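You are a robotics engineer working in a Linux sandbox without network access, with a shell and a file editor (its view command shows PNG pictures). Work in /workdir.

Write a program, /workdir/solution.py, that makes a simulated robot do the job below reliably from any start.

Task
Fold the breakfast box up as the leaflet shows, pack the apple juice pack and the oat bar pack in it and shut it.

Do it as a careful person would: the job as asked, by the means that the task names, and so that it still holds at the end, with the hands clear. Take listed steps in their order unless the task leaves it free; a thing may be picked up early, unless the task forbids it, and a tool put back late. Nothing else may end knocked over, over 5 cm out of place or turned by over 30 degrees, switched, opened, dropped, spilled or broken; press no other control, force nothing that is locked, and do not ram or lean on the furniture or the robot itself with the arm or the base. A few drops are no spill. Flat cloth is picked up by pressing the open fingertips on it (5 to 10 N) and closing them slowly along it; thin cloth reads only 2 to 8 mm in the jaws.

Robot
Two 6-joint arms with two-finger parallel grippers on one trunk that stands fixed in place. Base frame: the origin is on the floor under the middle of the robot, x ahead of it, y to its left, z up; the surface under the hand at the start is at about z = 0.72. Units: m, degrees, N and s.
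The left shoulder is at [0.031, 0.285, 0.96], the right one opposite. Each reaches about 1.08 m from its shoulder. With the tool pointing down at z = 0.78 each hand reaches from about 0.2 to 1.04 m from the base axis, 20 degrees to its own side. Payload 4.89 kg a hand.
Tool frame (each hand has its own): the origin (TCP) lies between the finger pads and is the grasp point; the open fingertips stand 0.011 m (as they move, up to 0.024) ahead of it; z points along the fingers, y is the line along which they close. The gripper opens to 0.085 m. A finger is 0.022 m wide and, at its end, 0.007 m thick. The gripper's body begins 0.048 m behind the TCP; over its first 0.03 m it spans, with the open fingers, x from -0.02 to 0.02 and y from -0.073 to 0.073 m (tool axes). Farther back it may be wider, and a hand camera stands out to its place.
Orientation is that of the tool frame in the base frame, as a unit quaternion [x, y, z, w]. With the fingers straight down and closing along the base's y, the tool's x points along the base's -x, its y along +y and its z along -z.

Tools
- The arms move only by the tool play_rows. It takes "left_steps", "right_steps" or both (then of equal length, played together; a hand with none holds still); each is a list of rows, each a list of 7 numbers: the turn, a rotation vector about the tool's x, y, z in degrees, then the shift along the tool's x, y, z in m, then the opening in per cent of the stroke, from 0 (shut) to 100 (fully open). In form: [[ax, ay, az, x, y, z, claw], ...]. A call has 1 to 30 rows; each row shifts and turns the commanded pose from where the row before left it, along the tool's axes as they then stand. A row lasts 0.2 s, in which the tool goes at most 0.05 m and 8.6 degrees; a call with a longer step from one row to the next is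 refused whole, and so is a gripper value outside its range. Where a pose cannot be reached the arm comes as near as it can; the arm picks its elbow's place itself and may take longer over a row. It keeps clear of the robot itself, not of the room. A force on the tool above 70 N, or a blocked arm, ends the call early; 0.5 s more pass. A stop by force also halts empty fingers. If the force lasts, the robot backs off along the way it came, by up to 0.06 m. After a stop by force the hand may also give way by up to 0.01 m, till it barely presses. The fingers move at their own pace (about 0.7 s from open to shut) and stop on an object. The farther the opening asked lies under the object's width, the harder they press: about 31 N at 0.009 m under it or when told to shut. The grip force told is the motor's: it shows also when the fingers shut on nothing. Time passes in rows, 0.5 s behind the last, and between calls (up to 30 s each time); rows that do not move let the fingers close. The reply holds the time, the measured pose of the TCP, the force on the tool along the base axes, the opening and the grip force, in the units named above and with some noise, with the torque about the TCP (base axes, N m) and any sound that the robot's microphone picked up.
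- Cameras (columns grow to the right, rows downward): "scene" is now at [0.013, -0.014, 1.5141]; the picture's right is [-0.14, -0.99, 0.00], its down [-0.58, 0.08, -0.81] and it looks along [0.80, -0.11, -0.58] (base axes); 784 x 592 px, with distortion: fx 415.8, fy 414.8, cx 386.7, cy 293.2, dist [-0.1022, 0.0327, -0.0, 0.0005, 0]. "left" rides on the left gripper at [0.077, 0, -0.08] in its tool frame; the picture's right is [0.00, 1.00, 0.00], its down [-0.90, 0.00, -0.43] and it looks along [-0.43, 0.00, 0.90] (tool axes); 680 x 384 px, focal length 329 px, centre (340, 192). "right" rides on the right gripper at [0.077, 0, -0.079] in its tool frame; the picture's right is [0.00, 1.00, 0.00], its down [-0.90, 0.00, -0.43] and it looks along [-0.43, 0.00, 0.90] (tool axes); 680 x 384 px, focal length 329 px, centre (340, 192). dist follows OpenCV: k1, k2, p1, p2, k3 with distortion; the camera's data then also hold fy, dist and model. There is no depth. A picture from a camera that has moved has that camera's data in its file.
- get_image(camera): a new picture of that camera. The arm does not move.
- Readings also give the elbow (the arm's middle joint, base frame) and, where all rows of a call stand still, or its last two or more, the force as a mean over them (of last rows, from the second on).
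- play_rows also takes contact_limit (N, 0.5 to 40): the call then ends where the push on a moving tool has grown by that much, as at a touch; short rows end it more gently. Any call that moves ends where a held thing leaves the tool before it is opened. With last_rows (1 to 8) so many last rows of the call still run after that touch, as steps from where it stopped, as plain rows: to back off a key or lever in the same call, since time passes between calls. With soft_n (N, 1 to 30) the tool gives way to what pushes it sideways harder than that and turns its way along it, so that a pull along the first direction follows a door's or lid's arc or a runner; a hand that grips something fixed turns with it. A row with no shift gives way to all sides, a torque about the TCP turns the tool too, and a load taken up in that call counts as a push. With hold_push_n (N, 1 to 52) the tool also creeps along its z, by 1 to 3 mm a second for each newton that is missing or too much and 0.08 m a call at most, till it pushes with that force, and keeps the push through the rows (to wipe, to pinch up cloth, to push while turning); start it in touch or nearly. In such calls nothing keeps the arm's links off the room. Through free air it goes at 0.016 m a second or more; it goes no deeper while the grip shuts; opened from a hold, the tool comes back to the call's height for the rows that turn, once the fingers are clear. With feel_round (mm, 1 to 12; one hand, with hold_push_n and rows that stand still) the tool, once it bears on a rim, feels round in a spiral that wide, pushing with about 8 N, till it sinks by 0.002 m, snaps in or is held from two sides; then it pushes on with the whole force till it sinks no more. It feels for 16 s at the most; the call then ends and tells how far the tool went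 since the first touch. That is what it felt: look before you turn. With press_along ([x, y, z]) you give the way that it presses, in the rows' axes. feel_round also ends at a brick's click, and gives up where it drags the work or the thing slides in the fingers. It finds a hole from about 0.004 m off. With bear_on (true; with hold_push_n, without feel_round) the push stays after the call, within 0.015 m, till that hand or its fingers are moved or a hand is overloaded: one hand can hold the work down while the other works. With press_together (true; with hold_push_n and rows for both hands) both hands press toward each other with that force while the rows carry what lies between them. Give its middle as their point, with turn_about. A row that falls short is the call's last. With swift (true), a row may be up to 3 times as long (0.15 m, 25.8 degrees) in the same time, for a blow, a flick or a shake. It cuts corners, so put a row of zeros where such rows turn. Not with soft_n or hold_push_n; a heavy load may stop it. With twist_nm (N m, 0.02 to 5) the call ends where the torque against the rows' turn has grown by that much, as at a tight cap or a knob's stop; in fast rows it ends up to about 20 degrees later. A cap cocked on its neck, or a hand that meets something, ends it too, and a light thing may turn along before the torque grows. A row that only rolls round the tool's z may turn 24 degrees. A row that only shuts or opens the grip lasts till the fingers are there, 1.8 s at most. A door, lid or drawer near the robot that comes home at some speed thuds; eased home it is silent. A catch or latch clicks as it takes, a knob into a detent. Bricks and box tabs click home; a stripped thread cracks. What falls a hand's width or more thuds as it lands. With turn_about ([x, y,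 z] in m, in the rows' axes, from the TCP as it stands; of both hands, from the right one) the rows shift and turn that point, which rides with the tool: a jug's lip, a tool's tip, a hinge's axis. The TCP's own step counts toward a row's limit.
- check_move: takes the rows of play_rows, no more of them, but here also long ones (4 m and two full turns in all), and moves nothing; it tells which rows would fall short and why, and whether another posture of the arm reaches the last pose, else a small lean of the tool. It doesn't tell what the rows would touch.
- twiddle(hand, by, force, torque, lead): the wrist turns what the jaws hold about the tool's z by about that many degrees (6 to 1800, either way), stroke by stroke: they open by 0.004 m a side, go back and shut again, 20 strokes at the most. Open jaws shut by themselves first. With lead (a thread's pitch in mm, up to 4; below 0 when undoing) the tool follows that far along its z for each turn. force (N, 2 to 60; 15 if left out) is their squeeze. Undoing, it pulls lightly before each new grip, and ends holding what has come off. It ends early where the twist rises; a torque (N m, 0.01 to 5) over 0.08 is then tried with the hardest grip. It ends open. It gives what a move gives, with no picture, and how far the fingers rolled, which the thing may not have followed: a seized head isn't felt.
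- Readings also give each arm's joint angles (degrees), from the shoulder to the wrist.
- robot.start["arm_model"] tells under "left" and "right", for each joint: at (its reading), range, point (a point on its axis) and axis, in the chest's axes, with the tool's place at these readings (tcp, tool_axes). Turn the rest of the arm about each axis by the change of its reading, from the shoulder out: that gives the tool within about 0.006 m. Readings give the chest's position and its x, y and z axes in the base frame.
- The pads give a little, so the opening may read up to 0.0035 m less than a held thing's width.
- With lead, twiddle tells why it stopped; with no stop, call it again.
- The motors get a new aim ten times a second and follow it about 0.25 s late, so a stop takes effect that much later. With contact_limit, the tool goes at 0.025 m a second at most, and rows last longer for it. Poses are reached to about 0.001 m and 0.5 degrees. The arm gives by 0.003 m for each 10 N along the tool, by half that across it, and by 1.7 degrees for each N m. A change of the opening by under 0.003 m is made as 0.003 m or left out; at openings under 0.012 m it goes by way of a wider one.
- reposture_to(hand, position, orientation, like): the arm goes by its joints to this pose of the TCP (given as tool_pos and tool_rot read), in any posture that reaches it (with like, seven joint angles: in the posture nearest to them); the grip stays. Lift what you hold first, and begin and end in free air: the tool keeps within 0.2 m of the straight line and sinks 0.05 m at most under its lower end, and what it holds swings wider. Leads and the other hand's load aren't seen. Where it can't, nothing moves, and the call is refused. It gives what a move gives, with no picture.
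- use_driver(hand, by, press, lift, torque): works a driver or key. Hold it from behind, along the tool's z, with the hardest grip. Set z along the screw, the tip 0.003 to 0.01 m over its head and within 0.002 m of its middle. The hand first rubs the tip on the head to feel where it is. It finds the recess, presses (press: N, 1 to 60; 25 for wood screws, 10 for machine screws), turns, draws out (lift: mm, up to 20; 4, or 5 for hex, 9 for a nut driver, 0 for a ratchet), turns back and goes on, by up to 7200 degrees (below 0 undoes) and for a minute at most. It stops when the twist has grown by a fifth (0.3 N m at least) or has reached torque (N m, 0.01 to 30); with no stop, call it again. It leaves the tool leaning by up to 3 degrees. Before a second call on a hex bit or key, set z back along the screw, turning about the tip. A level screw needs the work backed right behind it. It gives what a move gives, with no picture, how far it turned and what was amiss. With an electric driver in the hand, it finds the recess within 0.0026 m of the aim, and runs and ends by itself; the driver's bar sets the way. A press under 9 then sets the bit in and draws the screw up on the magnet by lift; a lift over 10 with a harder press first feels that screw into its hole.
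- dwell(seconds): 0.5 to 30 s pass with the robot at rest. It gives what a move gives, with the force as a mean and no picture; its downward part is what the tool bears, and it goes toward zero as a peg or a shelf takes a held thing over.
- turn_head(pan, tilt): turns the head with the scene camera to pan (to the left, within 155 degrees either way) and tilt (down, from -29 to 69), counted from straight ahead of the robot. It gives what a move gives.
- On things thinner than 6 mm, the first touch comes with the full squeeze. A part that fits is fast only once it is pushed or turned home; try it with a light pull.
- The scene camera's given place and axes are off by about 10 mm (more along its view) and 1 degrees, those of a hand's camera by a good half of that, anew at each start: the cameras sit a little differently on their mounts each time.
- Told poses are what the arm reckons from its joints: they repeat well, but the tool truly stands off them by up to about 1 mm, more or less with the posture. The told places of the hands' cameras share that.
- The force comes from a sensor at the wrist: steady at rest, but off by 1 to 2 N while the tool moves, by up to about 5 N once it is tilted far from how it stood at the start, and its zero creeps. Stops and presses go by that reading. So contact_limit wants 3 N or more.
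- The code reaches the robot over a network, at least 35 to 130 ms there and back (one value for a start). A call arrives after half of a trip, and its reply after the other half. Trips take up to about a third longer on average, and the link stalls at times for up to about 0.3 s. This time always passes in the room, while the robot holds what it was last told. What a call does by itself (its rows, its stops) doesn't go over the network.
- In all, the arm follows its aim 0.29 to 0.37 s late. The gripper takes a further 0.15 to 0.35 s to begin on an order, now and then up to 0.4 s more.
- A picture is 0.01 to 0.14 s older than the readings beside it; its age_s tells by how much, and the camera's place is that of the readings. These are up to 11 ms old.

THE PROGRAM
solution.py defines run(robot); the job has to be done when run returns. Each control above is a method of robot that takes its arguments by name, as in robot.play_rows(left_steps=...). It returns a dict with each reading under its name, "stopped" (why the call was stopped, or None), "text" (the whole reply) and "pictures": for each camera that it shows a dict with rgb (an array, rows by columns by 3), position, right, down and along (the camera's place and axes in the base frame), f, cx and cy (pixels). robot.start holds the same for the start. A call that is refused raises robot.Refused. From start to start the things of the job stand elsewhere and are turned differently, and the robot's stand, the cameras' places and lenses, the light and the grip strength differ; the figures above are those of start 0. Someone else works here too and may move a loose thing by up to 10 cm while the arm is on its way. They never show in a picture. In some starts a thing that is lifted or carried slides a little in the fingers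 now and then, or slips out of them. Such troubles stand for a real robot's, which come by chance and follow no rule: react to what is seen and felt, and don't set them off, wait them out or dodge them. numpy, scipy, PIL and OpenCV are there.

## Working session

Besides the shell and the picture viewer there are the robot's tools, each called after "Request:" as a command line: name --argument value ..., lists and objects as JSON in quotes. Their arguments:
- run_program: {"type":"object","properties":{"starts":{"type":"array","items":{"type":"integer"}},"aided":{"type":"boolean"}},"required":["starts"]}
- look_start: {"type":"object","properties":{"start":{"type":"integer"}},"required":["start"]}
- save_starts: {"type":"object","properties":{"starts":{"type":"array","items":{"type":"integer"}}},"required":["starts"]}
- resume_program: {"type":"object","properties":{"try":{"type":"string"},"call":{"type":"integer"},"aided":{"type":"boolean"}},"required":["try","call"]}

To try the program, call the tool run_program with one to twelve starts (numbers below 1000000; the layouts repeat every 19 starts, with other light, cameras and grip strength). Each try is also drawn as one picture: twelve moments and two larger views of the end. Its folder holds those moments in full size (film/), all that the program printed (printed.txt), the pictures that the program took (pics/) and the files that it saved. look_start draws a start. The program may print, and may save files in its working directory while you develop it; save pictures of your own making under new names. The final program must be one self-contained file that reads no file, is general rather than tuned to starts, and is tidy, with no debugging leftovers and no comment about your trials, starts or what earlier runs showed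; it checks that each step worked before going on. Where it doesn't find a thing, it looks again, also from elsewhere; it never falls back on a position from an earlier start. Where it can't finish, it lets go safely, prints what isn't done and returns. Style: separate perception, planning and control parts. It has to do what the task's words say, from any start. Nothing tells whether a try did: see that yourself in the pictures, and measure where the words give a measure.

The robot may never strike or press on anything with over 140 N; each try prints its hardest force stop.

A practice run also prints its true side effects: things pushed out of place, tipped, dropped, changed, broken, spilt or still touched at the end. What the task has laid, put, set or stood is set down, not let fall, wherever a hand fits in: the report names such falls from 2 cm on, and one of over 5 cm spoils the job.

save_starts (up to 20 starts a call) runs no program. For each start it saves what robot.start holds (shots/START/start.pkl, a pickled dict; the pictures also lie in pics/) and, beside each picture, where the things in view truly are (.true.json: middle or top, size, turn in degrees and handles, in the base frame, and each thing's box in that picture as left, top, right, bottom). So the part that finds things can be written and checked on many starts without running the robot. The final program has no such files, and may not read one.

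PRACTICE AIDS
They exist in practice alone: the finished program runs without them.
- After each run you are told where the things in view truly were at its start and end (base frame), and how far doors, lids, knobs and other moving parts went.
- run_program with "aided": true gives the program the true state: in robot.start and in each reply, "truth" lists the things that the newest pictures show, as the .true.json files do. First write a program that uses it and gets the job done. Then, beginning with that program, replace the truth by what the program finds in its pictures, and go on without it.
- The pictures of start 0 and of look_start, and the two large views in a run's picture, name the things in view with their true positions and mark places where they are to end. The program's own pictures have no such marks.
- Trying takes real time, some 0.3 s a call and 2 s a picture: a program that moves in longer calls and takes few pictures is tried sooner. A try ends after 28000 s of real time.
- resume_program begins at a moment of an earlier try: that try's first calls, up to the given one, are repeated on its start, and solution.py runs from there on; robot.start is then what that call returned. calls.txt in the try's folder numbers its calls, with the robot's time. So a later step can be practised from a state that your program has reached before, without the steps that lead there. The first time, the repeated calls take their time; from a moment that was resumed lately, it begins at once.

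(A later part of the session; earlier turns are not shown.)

Request:
run_program --starts '[202,205,208,210]'

```text
start 202: the program ran to its end; ended at 636 s after 421 calls; force stops 0; side effects: none; picture: runs/071_start202/film.png
truly, at the start (base frame, m): breakfast box middle [0.563, -0.037, 0.721], turned -101.0 degrees; apple juice pack middle [0.744, 0.159, 0.736], turned 26.0 degrees; breakfast box inside top [0.567, -0.037, 0.723], turned -101.0 degrees; oat bar pack middle [0.686, -0.304, 0.729], turned -50.0 degrees; breakfast box left inner wall middle [0.602, 0.163, 0.721], turned to 0.0 degrees (shut 90.0, open 0.0); breakfast box left back ear middle [0.676, 0.06, 0.721], turned to 0.0 degrees (shut 90.0, open 0.0); breakfast box left wall top middle [0.595, 0.126, 0.721], turned to 0.0 degrees (shut 90.0, open 0.0); breakfast box left outer wall middle [0.588, 0.089, 0.721], turned to -0.0 degrees (shut 90.0, open 0.0); breakfast box left lid wing middle [0.766, 0.033, 0.721], turned to 0.0 degrees (shut 90.0, open 0.0); green hopper middle [0.64, 0.415, 0.767], turned -83.0 degrees; breakfast box right inner wall middle [0.524, -0.236, 0.721], turned to 0.0 degrees (shut 90.0, open 0.0); breakfast box right wall top middle [0.531, -0.199, 0.721], turned to 0.0 degrees (shut 90.0, open 0.0); breakfast box right back ear middle [0.631, -0.169, 0.721], turned to 0.0 degrees (shut 90.0, open 0.0); breakfast box right outer wall middle [0.539, -0.162, 0.721], turned to -0.0 degrees (shut 90.0, open 0.0); breakfast box left front ear middle [0.495, 0.095, 0.721], turned to -0.0 degrees (shut 90.0, open 0.0); breakfast box back wall middle [0.655, -0.055, 0.721], turned to -0.0 degrees (shut 90.0, open 0.0)
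truly, at the end (base frame, m): hopper lid middle [0.535, 0.4, 0.733], turned -80.0 degrees; green hopper middle [0.64, 0.415, 0.767], turned -83.0 degrees; paddle wheel middle [0.531, 0.503, 0.738], turned 8.0 degrees; chute middle [0.63, 0.52, 0.762], turned -85.0 degrees; breakfast box right wall top middle [0.55, -0.095, 0.791], turned to 87.7 degrees (shut 90.0, open 0.0); breakfast box left wall top middle [0.55, 0.086, 0.79], turned to 92.2 degrees (shut 90.0, open 0.0); breakfast box right outer wall middle [0.55, -0.098, 0.756], turned to 89.6 degrees (shut 90.0, open 0.0); breakfast box right inner wall middle [0.55, -0.091, 0.757], turned to 91.7 degrees (shut 90.0, open 0.0); breakfast box right lid wing middle [0.551, -0.086, 0.762], turned to 91.1 degrees (shut 90.0, open 0.0); breakfast box left outer wall middle [0.55, 0.089, 0.756], turned to 89.6 degrees (shut 90.0, open 0.0); breakfast box left inner wall middle [0.55, 0.082, 0.756], turned to 87.2 degrees (shut 90.0, open 0.0); breakfast box left lid wing middle [0.551, 0.077, 0.762], turned to 90.6 degrees (shut 90.0, open 0.0); breakfast box lid middle [0.55, -0.004, 0.788], turned to 91.3 degrees (shut 90.0, open 0.0); breakfast box front wall middle [0.491, -0.004, 0.756], turned to 89.3 degrees (shut 90.0, open 0.0)
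truly, parts that move: breakfast box left inner wall turns from 90 (shut) to 0 (open) degrees: 0 at the start, 0 to 112.2 on the way, 87.2 at the end; breakfast box left back ear turns from 90 (shut) to 0 (open) degrees: 0 at the start, -71.1 to 149.9 on the way, 89.5 at the end; breakfast box left wall top turns from 90 (shut) to 0 (open) degrees: 0 at the start, 0 to 93.3 on the way, 92.2 at the end; breakfast box left outer wall turns from 90 (shut) to 0 (open) degrees: -0 at the start, -0 to 90.3 on the way, 89.6 at the end; breakfast box left lid wing turns from 90 (shut) to 0 (open) degrees: 0 at the start, 0 to 155.4 on the way, 90.6 at the end; breakfast box right inner wall turns from 90 (shut) to 0 (open) degrees: 0 at the start, 0 to 109.9 on the way, 91.7 at the end; breakfast box right wall top turns from 90 (shut) to 0 (open) degrees: 0 at the start, 0 to 99.1 on the way, 87.7 at the end; breakfast box right back ear turns from 90 (shut) to 0 (open) degrees: 0 at the start, -64.8 to 146.9 on the way, 89.5 at the end
The box is folded, packed and shut.

start 205: the program ran to its end; ended at 614 s after 410 calls; force stops 0; side effects: none; picture: runs/071_start205/film.png
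truly, at the start (base frame, m): breakfast box middle [0.632, 0.028, 0.721], turned -99.0 degrees; apple juice pack middle [0.776, 0.306, 0.736], turned -14.0 degrees; breakfast box inside top [0.636, 0.027, 0.723], turned -99.0 degrees; oat bar pack middle [0.799, -0.281, 0.729], turned 113.0 degrees; breakfast box right inner wall middle [0.6, -0.173, 0.721], turned to 0.0 degrees (shut 90.0, open 0.0); breakfast box left front ear middle [0.559, 0.157, 0.721], turned to -0.0 degrees (shut 90.0, open 0.0); breakfast box right wall top middle [0.606, -0.136, 0.721], turned to 0.0 degrees (shut 90.0, open 0.0); breakfast box left wall top middle [0.657, 0.192, 0.721], turned to 0.0 degrees (shut 90.0, open 0.0); breakfast box left outer wall middle [0.651, 0.154, 0.721], turned to -0.0 degrees (shut 90.0, open 0.0); breakfast box left inner wall middle [0.663, 0.228, 0.721], turned to 0.0 degrees (shut 90.0, open 0.0); breakfast box right outer wall middle [0.612, -0.099, 0.721], turned to -0.0 degrees (shut 90.0, open 0.0); breakfast box right front ear middle [0.522, -0.073, 0.721], turned to -0.0 degrees (shut 90.0, open 0.0); breakfast box front wall middle [0.539, 0.042, 0.721], turned to 0.0 degrees (shut 90.0, open 0.0); breakfast box right back ear middle [0.705, -0.102, 0.721], turned to 0.0 degrees (shut 90.0, open 0.0); breakfast box left back ear middle [0.741, 0.128, 0.721], turned to 0.0 degrees (shut 90.0, open 0.0); green hopper middle [0.69, 0.465, 0.767], turned -83.0 degrees
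truly, at the end (base frame, m): hopper lid middle [0.585, 0.45, 0.733], turned -80.0 degrees; green hopper middle [0.69, 0.465, 0.767], turned -83.0 degrees; paddle wheel middle [0.581, 0.553, 0.738], turned 8.0 degrees; chute middle [0.68, 0.57, 0.762], turned -85.0 degrees; breakfast box right wall top middle [0.591, -0.092, 0.79], turned to 93.7 degrees (shut 90.0, open 0.0); breakfast box left wall top middle [0.589, 0.088, 0.79], turned to 93.6 degrees (shut 90.0, open 0.0); breakfast box right outer wall middle [0.591, -0.096, 0.756], turned to 89.6 degrees (shut 90.0, open 0.0); breakfast box left outer wall middle [0.589, 0.091, 0.756], turned to 89.6 degrees (shut 90.0, open 0.0); breakfast box right lid wing middle [0.592, -0.084, 0.762], turned to 89.5 degrees (shut 90.0, open 0.0); breakfast box right inner wall middle [0.591, -0.089, 0.756], turned to 85.7 degrees (shut 90.0, open 0.0); breakfast box left inner wall middle [0.589, 0.084, 0.756], turned to 85.7 degrees (shut 90.0, open 0.0); breakfast box left lid wing middle [0.59, 0.08, 0.762], turned to 90.5 degrees (shut 90.0, open 0.0); breakfast box lid middle [0.59, -0.002, 0.788], turned to 91.2 degrees (shut 90.0, open 0.0); breakfast box front wall middle [0.531, -0.003, 0.756], turned to 89.3 degrees (shut 90.0, open 0.0)
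truly, parts that move: breakfast box right inner wall turns from 90 (shut) to 0 (open) degrees: 0 at the start, 0 to 109.2 on the way, 85.7 at the end; breakfast box left front ear turns from 90 (shut) to 0 (open) degrees: -0 at the start, -69.8 to 151.3 on the way, 89.5 at the end; breakfast box right wall top turns from 90 (shut) to 0 (open) degrees: 0 at the start, 0 to 99.2 on the way, 93.7 at the end; breakfast box left wall top turns from 90 (shut) to 0 (open) degrees: 0 at the start, 0 to 94.8 on the way, 93.6 at the end; breakfast box left outer wall turns from 90 (shut) to 0 (open) degrees: -0 at the start, -0 to 90.3 on the way, 89.6 at the end; breakfast box left inner wall turns from 90 (shut) to 0 (open) degrees: 0 at the start, 0 to 111.6 on the way, 85.7 at the end; breakfast box right outer wall turns from 90 (shut) to 0 (open) degrees: -0 at the start, -0 to 90.3 on the way, 89.6 at the end; breakfast box right front ear turns from 90 (shut) to 0 (open) degrees: -0 at the start, -69.8 to 152.8 on the way, 89.5 at the end
The box is folded, packed and shut.

start 208: the program ran to its end; ended at 627 s after 422 calls; force stops 0; side effects: none; picture: runs/071_start208/film.png
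truly, at the start (base frame, m): breakfast box middle [0.541, 0.041, 0.721], turned -93.0 degrees; apple juice pack middle [0.752, 0.25, 0.736], turned -72.0 degrees; breakfast box inside top [0.545, 0.041, 0.723], turned -93.0 degrees; oat bar pack middle [0.789, -0.306, 0.729], turned 107.0 degrees; breakfast box left inner wall middle [0.553, 0.244, 0.721], turned to 0.0 degrees (shut 90.0, open 0.0); breakfast box left wall top middle [0.551, 0.207, 0.721], turned to 0.0 degrees (shut 90.0, open 0.0); breakfast box left outer wall middle [0.549, 0.169, 0.721], turned to -0.0 degrees (shut 90.0, open 0.0); breakfast box left back ear middle [0.64, 0.152, 0.721], turned to 0.0 degrees (shut 90.0, open 0.0); green hopper middle [0.59, 0.515, 0.767], turned -83.0 degrees; breakfast box left front ear middle [0.456, 0.163, 0.721], turned to -0.0 degrees (shut 90.0, open 0.0); breakfast box left lid wing middle [0.733, 0.137, 0.721], turned to 0.0 degrees (shut 90.0, open 0.0); hopper lid middle [0.485, 0.5, 0.733], turned -80.0 degrees; breakfast box back wall middle [0.634, 0.035, 0.721], turned to -0.0 degrees (shut 90.0, open 0.0); breakfast box front wall middle [0.448, 0.047, 0.721], turned to 0.0 degrees (shut 90.0, open 0.0); breakfast box lid middle [0.726, 0.03, 0.721], turned to -0.0 degrees (shut 90.0, open 0.0); chute middle [0.58, 0.62, 0.762], turned -85.0 degrees
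truly, at the end (base frame, m): green hopper middle [0.59, 0.515, 0.767], turned -83.0 degrees; hopper lid middle [0.485, 0.5, 0.733], turned -80.0 degrees; paddle wheel middle [0.481, 0.603, 0.738], turned 8.0 degrees; chute middle [0.58, 0.62, 0.762], turned -85.0 degrees; breakfast box right wall top middle [0.548, -0.092, 0.79], turned to 90.9 degrees (shut 90.0, open 0.0); breakfast box left wall top middle [0.55, 0.088, 0.79], turned to 92.2 degrees (shut 90.0, open 0.0); breakfast box right outer wall middle [0.548, -0.096, 0.756], turned to 89.6 degrees (shut 90.0, open 0.0); breakfast box left outer wall middle [0.55, 0.091, 0.756], turned to 89.6 degrees (shut 90.0, open 0.0); breakfast box right lid wing middle [0.549, -0.084, 0.762], turned to 89.6 degrees (shut 90.0, open 0.0); breakfast box right inner wall middle [0.548, -0.089, 0.756], turned to 88.5 degrees (shut 90.0, open 0.0); breakfast box left inner wall middle [0.549, 0.084, 0.756], turned to 87.2 degrees (shut 90.0, open 0.0); breakfast box left lid wing middle [0.551, 0.08, 0.762], turned to 90.7 degrees (shut 90.0, open 0.0); breakfast box lid middle [0.549, -0.002, 0.788], turned to 91.2 degrees (shut 90.0, open 0.0); breakfast box front wall middle [0.489, -0.002, 0.756], turned to 89.3 degrees (shut 90.0, open 0.0)
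truly, parts that move: breakfast box left inner wall turns from 90 (shut) to 0 (open) degrees: 0 at the start, 0 to 111.9 on the way, 87.2 at the end; breakfast box left wall top turns from 90 (shut) to 0 (open) degrees: 0 at the start, 0 to 93.4 on the way, 92.2 at the end; breakfast box left outer wall turns from 90 (shut) to 0 (open) degrees: -0 at the start, -0 to 90.4 on the way, 89.6 at the end; breakfast box left back ear turns from 90 (shut) to 0 (open) degrees: 0 at the start, -69.9 to 151.4 on the way, 89.5 at the end; breakfast box left front ear turns from 90 (shut) to 0 (open) degrees: -0 at the start, -69.1 to 152.8 on the way, 89.5 at the end; breakfast box left lid wing turns from 90 (shut) to 0 (open) degrees: 0 at the start, 0 to 155.3 on the way, 90.7 at the end; breakfast box back wall turns from 90 (shut) to 0 (open) degrees: -0 at the start, -1.3 to 158.6 on the way, 91.1 at the end; breakfast box front wall turns from 90 (shut) to 0 (open) degrees: 0 at the start, 0 to 158.4 on the way, 89.3 at the end
The box is folded, packed and shut.

start 210: the program ran to its end; ended at 684 s after 460 calls; force stops 0; side effects: none; picture: runs/071_start210/film.png
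truly, at the start (base frame, m): breakfast box middle [0.774, -0.029, 0.721], turned 152.0 degrees; apple juice pack middle [0.794, 0.243, 0.736], turned 140.0 degrees; breakfast box inside top [0.772, -0.033, 0.723], turned 152.0 degrees; oat bar pack middle [0.883, -0.341, 0.729], turned 172.0 degrees; breakfast box right front ear middle [0.715, 0.107, 0.721], turned to -0.0 degrees (shut 90.0, open 0.0); breakfast box right inner wall middle [0.595, 0.067, 0.721], turned to 0.0 degrees (shut 90.0, open 0.0); breakfast box right wall top middle [0.628, 0.049, 0.721], turned to 0.0 degrees (shut 90.0, open 0.0); breakfast box right outer wall middle [0.661, 0.031, 0.721], turned to -0.0 degrees (shut 90.0, open 0.0); breakfast box tuck flap middle [0.645, -0.271, 0.721], turned to -0.0 degrees (shut 90.0, open 0.0); breakfast box front wall middle [0.818, 0.053, 0.721], turned to 0.0 degrees (shut 90.0, open 0.0); green hopper middle [0.74, 0.415, 0.767], turned -83.0 degrees; breakfast box lid middle [0.687, -0.193, 0.721], turned to -0.0 degrees (shut 90.0, open 0.0); hopper lid middle [0.635, 0.4, 0.733], turned -80.0 degrees; breakfast box right lid wing middle [0.592, -0.142, 0.721], turned to 0.0 degrees (shut 90.0, open 0.0); breakfast box right back ear middle [0.628, -0.056, 0.721], turned to 0.0 degrees (shut 90.0, open 0.0); breakfast box left lid wing middle [0.781, -0.244, 0.721], turned to 0.0 degrees (shut 90.0, open 0.0)
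truly, at the end (base frame, m): hopper lid middle [0.635, 0.4, 0.733], turned -80.0 degrees; paddle wheel middle [0.631, 0.503, 0.738], turned 8.0 degrees; green hopper middle [0.74, 0.415, 0.767], turned -83.0 degrees; chute middle [0.73, 0.52, 0.762], turned -85.0 degrees; breakfast box right wall top middle [0.639, -0.093, 0.79], turned to 93.6 degrees (shut 90.0, open 0.0); breakfast box left wall top middle [0.638, 0.087, 0.79], turned to 92.9 degrees (shut 90.0, open 0.0); breakfast box right front ear middle [0.606, -0.093, 0.755], turned to 89.5 degrees (shut 90.0, open 0.0); breakfast box right outer wall middle [0.639, -0.097, 0.756], turned to 89.6 degrees (shut 90.0, open 0.0); breakfast box left outer wall middle [0.638, 0.09, 0.756], turned to 89.6 degrees (shut 90.0, open 0.0); breakfast box right lid wing middle [0.64, -0.085, 0.762], turned to 89.7 degrees (shut 90.0, open 0.0); breakfast box right inner wall middle [0.639, -0.089, 0.756], turned to 85.8 degrees (shut 90.0, open 0.0); breakfast box left inner wall middle [0.638, 0.083, 0.756], turned to 86.5 degrees (shut 90.0, open 0.0); breakfast box left lid wing middle [0.639, 0.078, 0.762], turned to 91.1 degrees (shut 90.0, open 0.0)
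truly, parts that move: breakfast box right front ear turns from 90 (shut) to 0 (open) degrees: -0 at the start, -70.5 to 154 on the way, 89.5 at the end; breakfast box right inner wall turns from 90 (shut) to 0 (open) degrees: 0 at the start, 0 to 105.8 on the way, 85.8 at the end; breakfast box right wall top turns from 90 (shut) to 0 (open) degrees: 0 at the start, 0 to 99.1 on the way, 93.6 at the end; breakfast box right outer wall turns from 90 (shut) to 0 (open) degrees: -0 at the start, -0 to 90.3 on the way, 89.6 at the end; breakfast box tuck flap turns from 90 (shut) to 0 (open) degrees: -0 at the start, -0 to 106.6 on the way, 88.4 at the end; breakfast box front wall turns from 90 (shut) to 0 (open) degrees: 0 at the start, 0 to 158.9 on the way, 89.3 at the end; breakfast box lid turns from 90 (shut) to 0 (open) degrees: -0 at the start, -65.5 to 91.2 on the way, 91.2 at the end; breakfast box right lid wing turns from 90 (shut) to 0 (open) degrees: 0 at the start, 0 to 156.1 on the way, 89.7 at the end
The box is folded, packed and shut.
```

View /workdir/runs/071_start210/film.png

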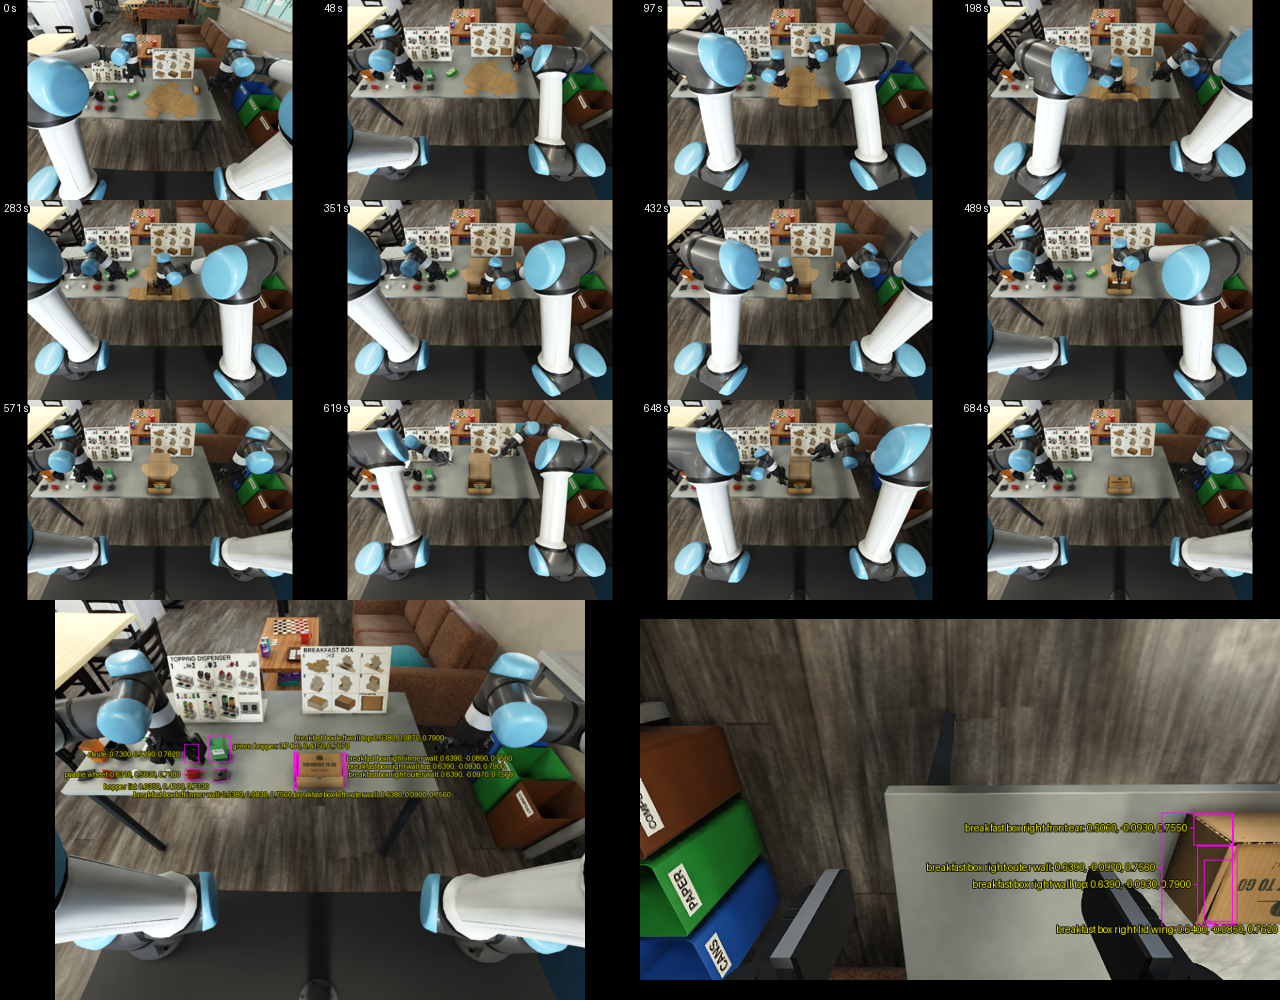

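```bash
cd /workdir; cp solution.py build/final_071.py; ls runs/071_start210 runs/071_start210/film; ls runs/071_start210/pics | wc -l; cat dev/looks.py; cat dev/mont.py
```

```text
runs/071_start210:
calls.txt
film
film.png
pics
printed.txt
solution.py

runs/071_start210/film:
00_0s.png
01_48s.png
02_97s.png
03_198s.png
04_283s.png
05_351s.png
06_432s.png
07_489s.png
08_571s.png
09_619s.png
10_648s.png
11_684s.png
338
import json,glob,os,numpy as np,cv2
def load(run):
    r=f'/workdir/runs/{run}'
    L=json.load(open(r+'/looks.json'))
    fs=sorted(f for f in glob.glob(r+'/pics/*.png') if not os.path.basename(f).startswith('000'))
    k=0
    for l in L:
        l['files']={}
        for c in l['cams']:
            assert c in os.path.basename(fs[k]),(c,fs[k]); l['files'][c]=fs[k]; k+=1
    return L
def picture(f):
    p=json.load(open(f[:-4]+'.json')); p['rgb']=cv2.imread(f)[...,::-1].copy(); return p
def sheet(rows,name='/workdir/tmp/a.png'):
    cv2.imwrite(name,np.vstack([np.hstack(r) for r in rows])[...,::-1])
def thumb(rgb,cam,label='',size=(520,294),crop=(212,180,572,383)):
    im=rgb[crop[1]:crop[3],crop[0]:crop[2]] if cam=='scene' else rgb[::-1,::-1]
    im=cv2.resize(np.ascontiguousarray(im),size,interpolation=cv2.INTER_AREA if cam!='scene' else cv2.INTER_CUBIC)
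    cv2.putText(im,label,(4,16),0,0.5,(255,255,0),1); return im
if __name__=='__main__':
    import sys
    L=load(sys.argv[1])
    T=[thumb(picture(L[i]['files'][c])['rgb'],c,f"{i} {c} {L[i]['caller'][1]}") for i in eval(sys.argv[2]) for c in ('left','scene','right') if c in L[i]['files']]
    T+=[T[0]*0]*(-len(T)%3); sheet([T[i:i+3] for i in range(0,len(T),3)])
import sys,glob,os
from PIL import Image, ImageDraw
run=sys.argv[1]
run=sorted(glob.glob(f'/workdir/runs/{run}*'))[-1]
fs=sorted(f for f in glob.glob(run+'/pics/*.png') if not os.path.basename(f).startswith('000'))
sel=sys.argv[2] if len(sys.argv)>2 else ':'
fs=eval(f'fs[{sel}]') if ':' in sel else [fs[int(i)] for i in sel.split(',')]
cols=int(sys.argv[3]) if len(sys.argv)>3 else 2
crop=eval(sys.argv[4]) if len(sys.argv)>4 else (242,200,542,370)
ims=[]
for f in fs:
    im=Image.open(f).convert('RGB')
    if 'scene' in f: im=im.crop(crop).resize((680,384),Image.LANCZOS)
    else: im=im.rotate(180)
    ImageDraw.Draw(im).text((4,4),os.path.basename(f),fill=(255,255,0))
    ims.append(im)
rows=(len(ims)+cols-1)//cols
W=Image.new('RGB',(680*cols,384*rows))
for i,im in enumerate(ims): W.paste(im,((i%cols)*680,(i//cols)*384))
W.save('/workdir/tmp/a.png'); print([os.path.basename(f) for f in fs])
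```

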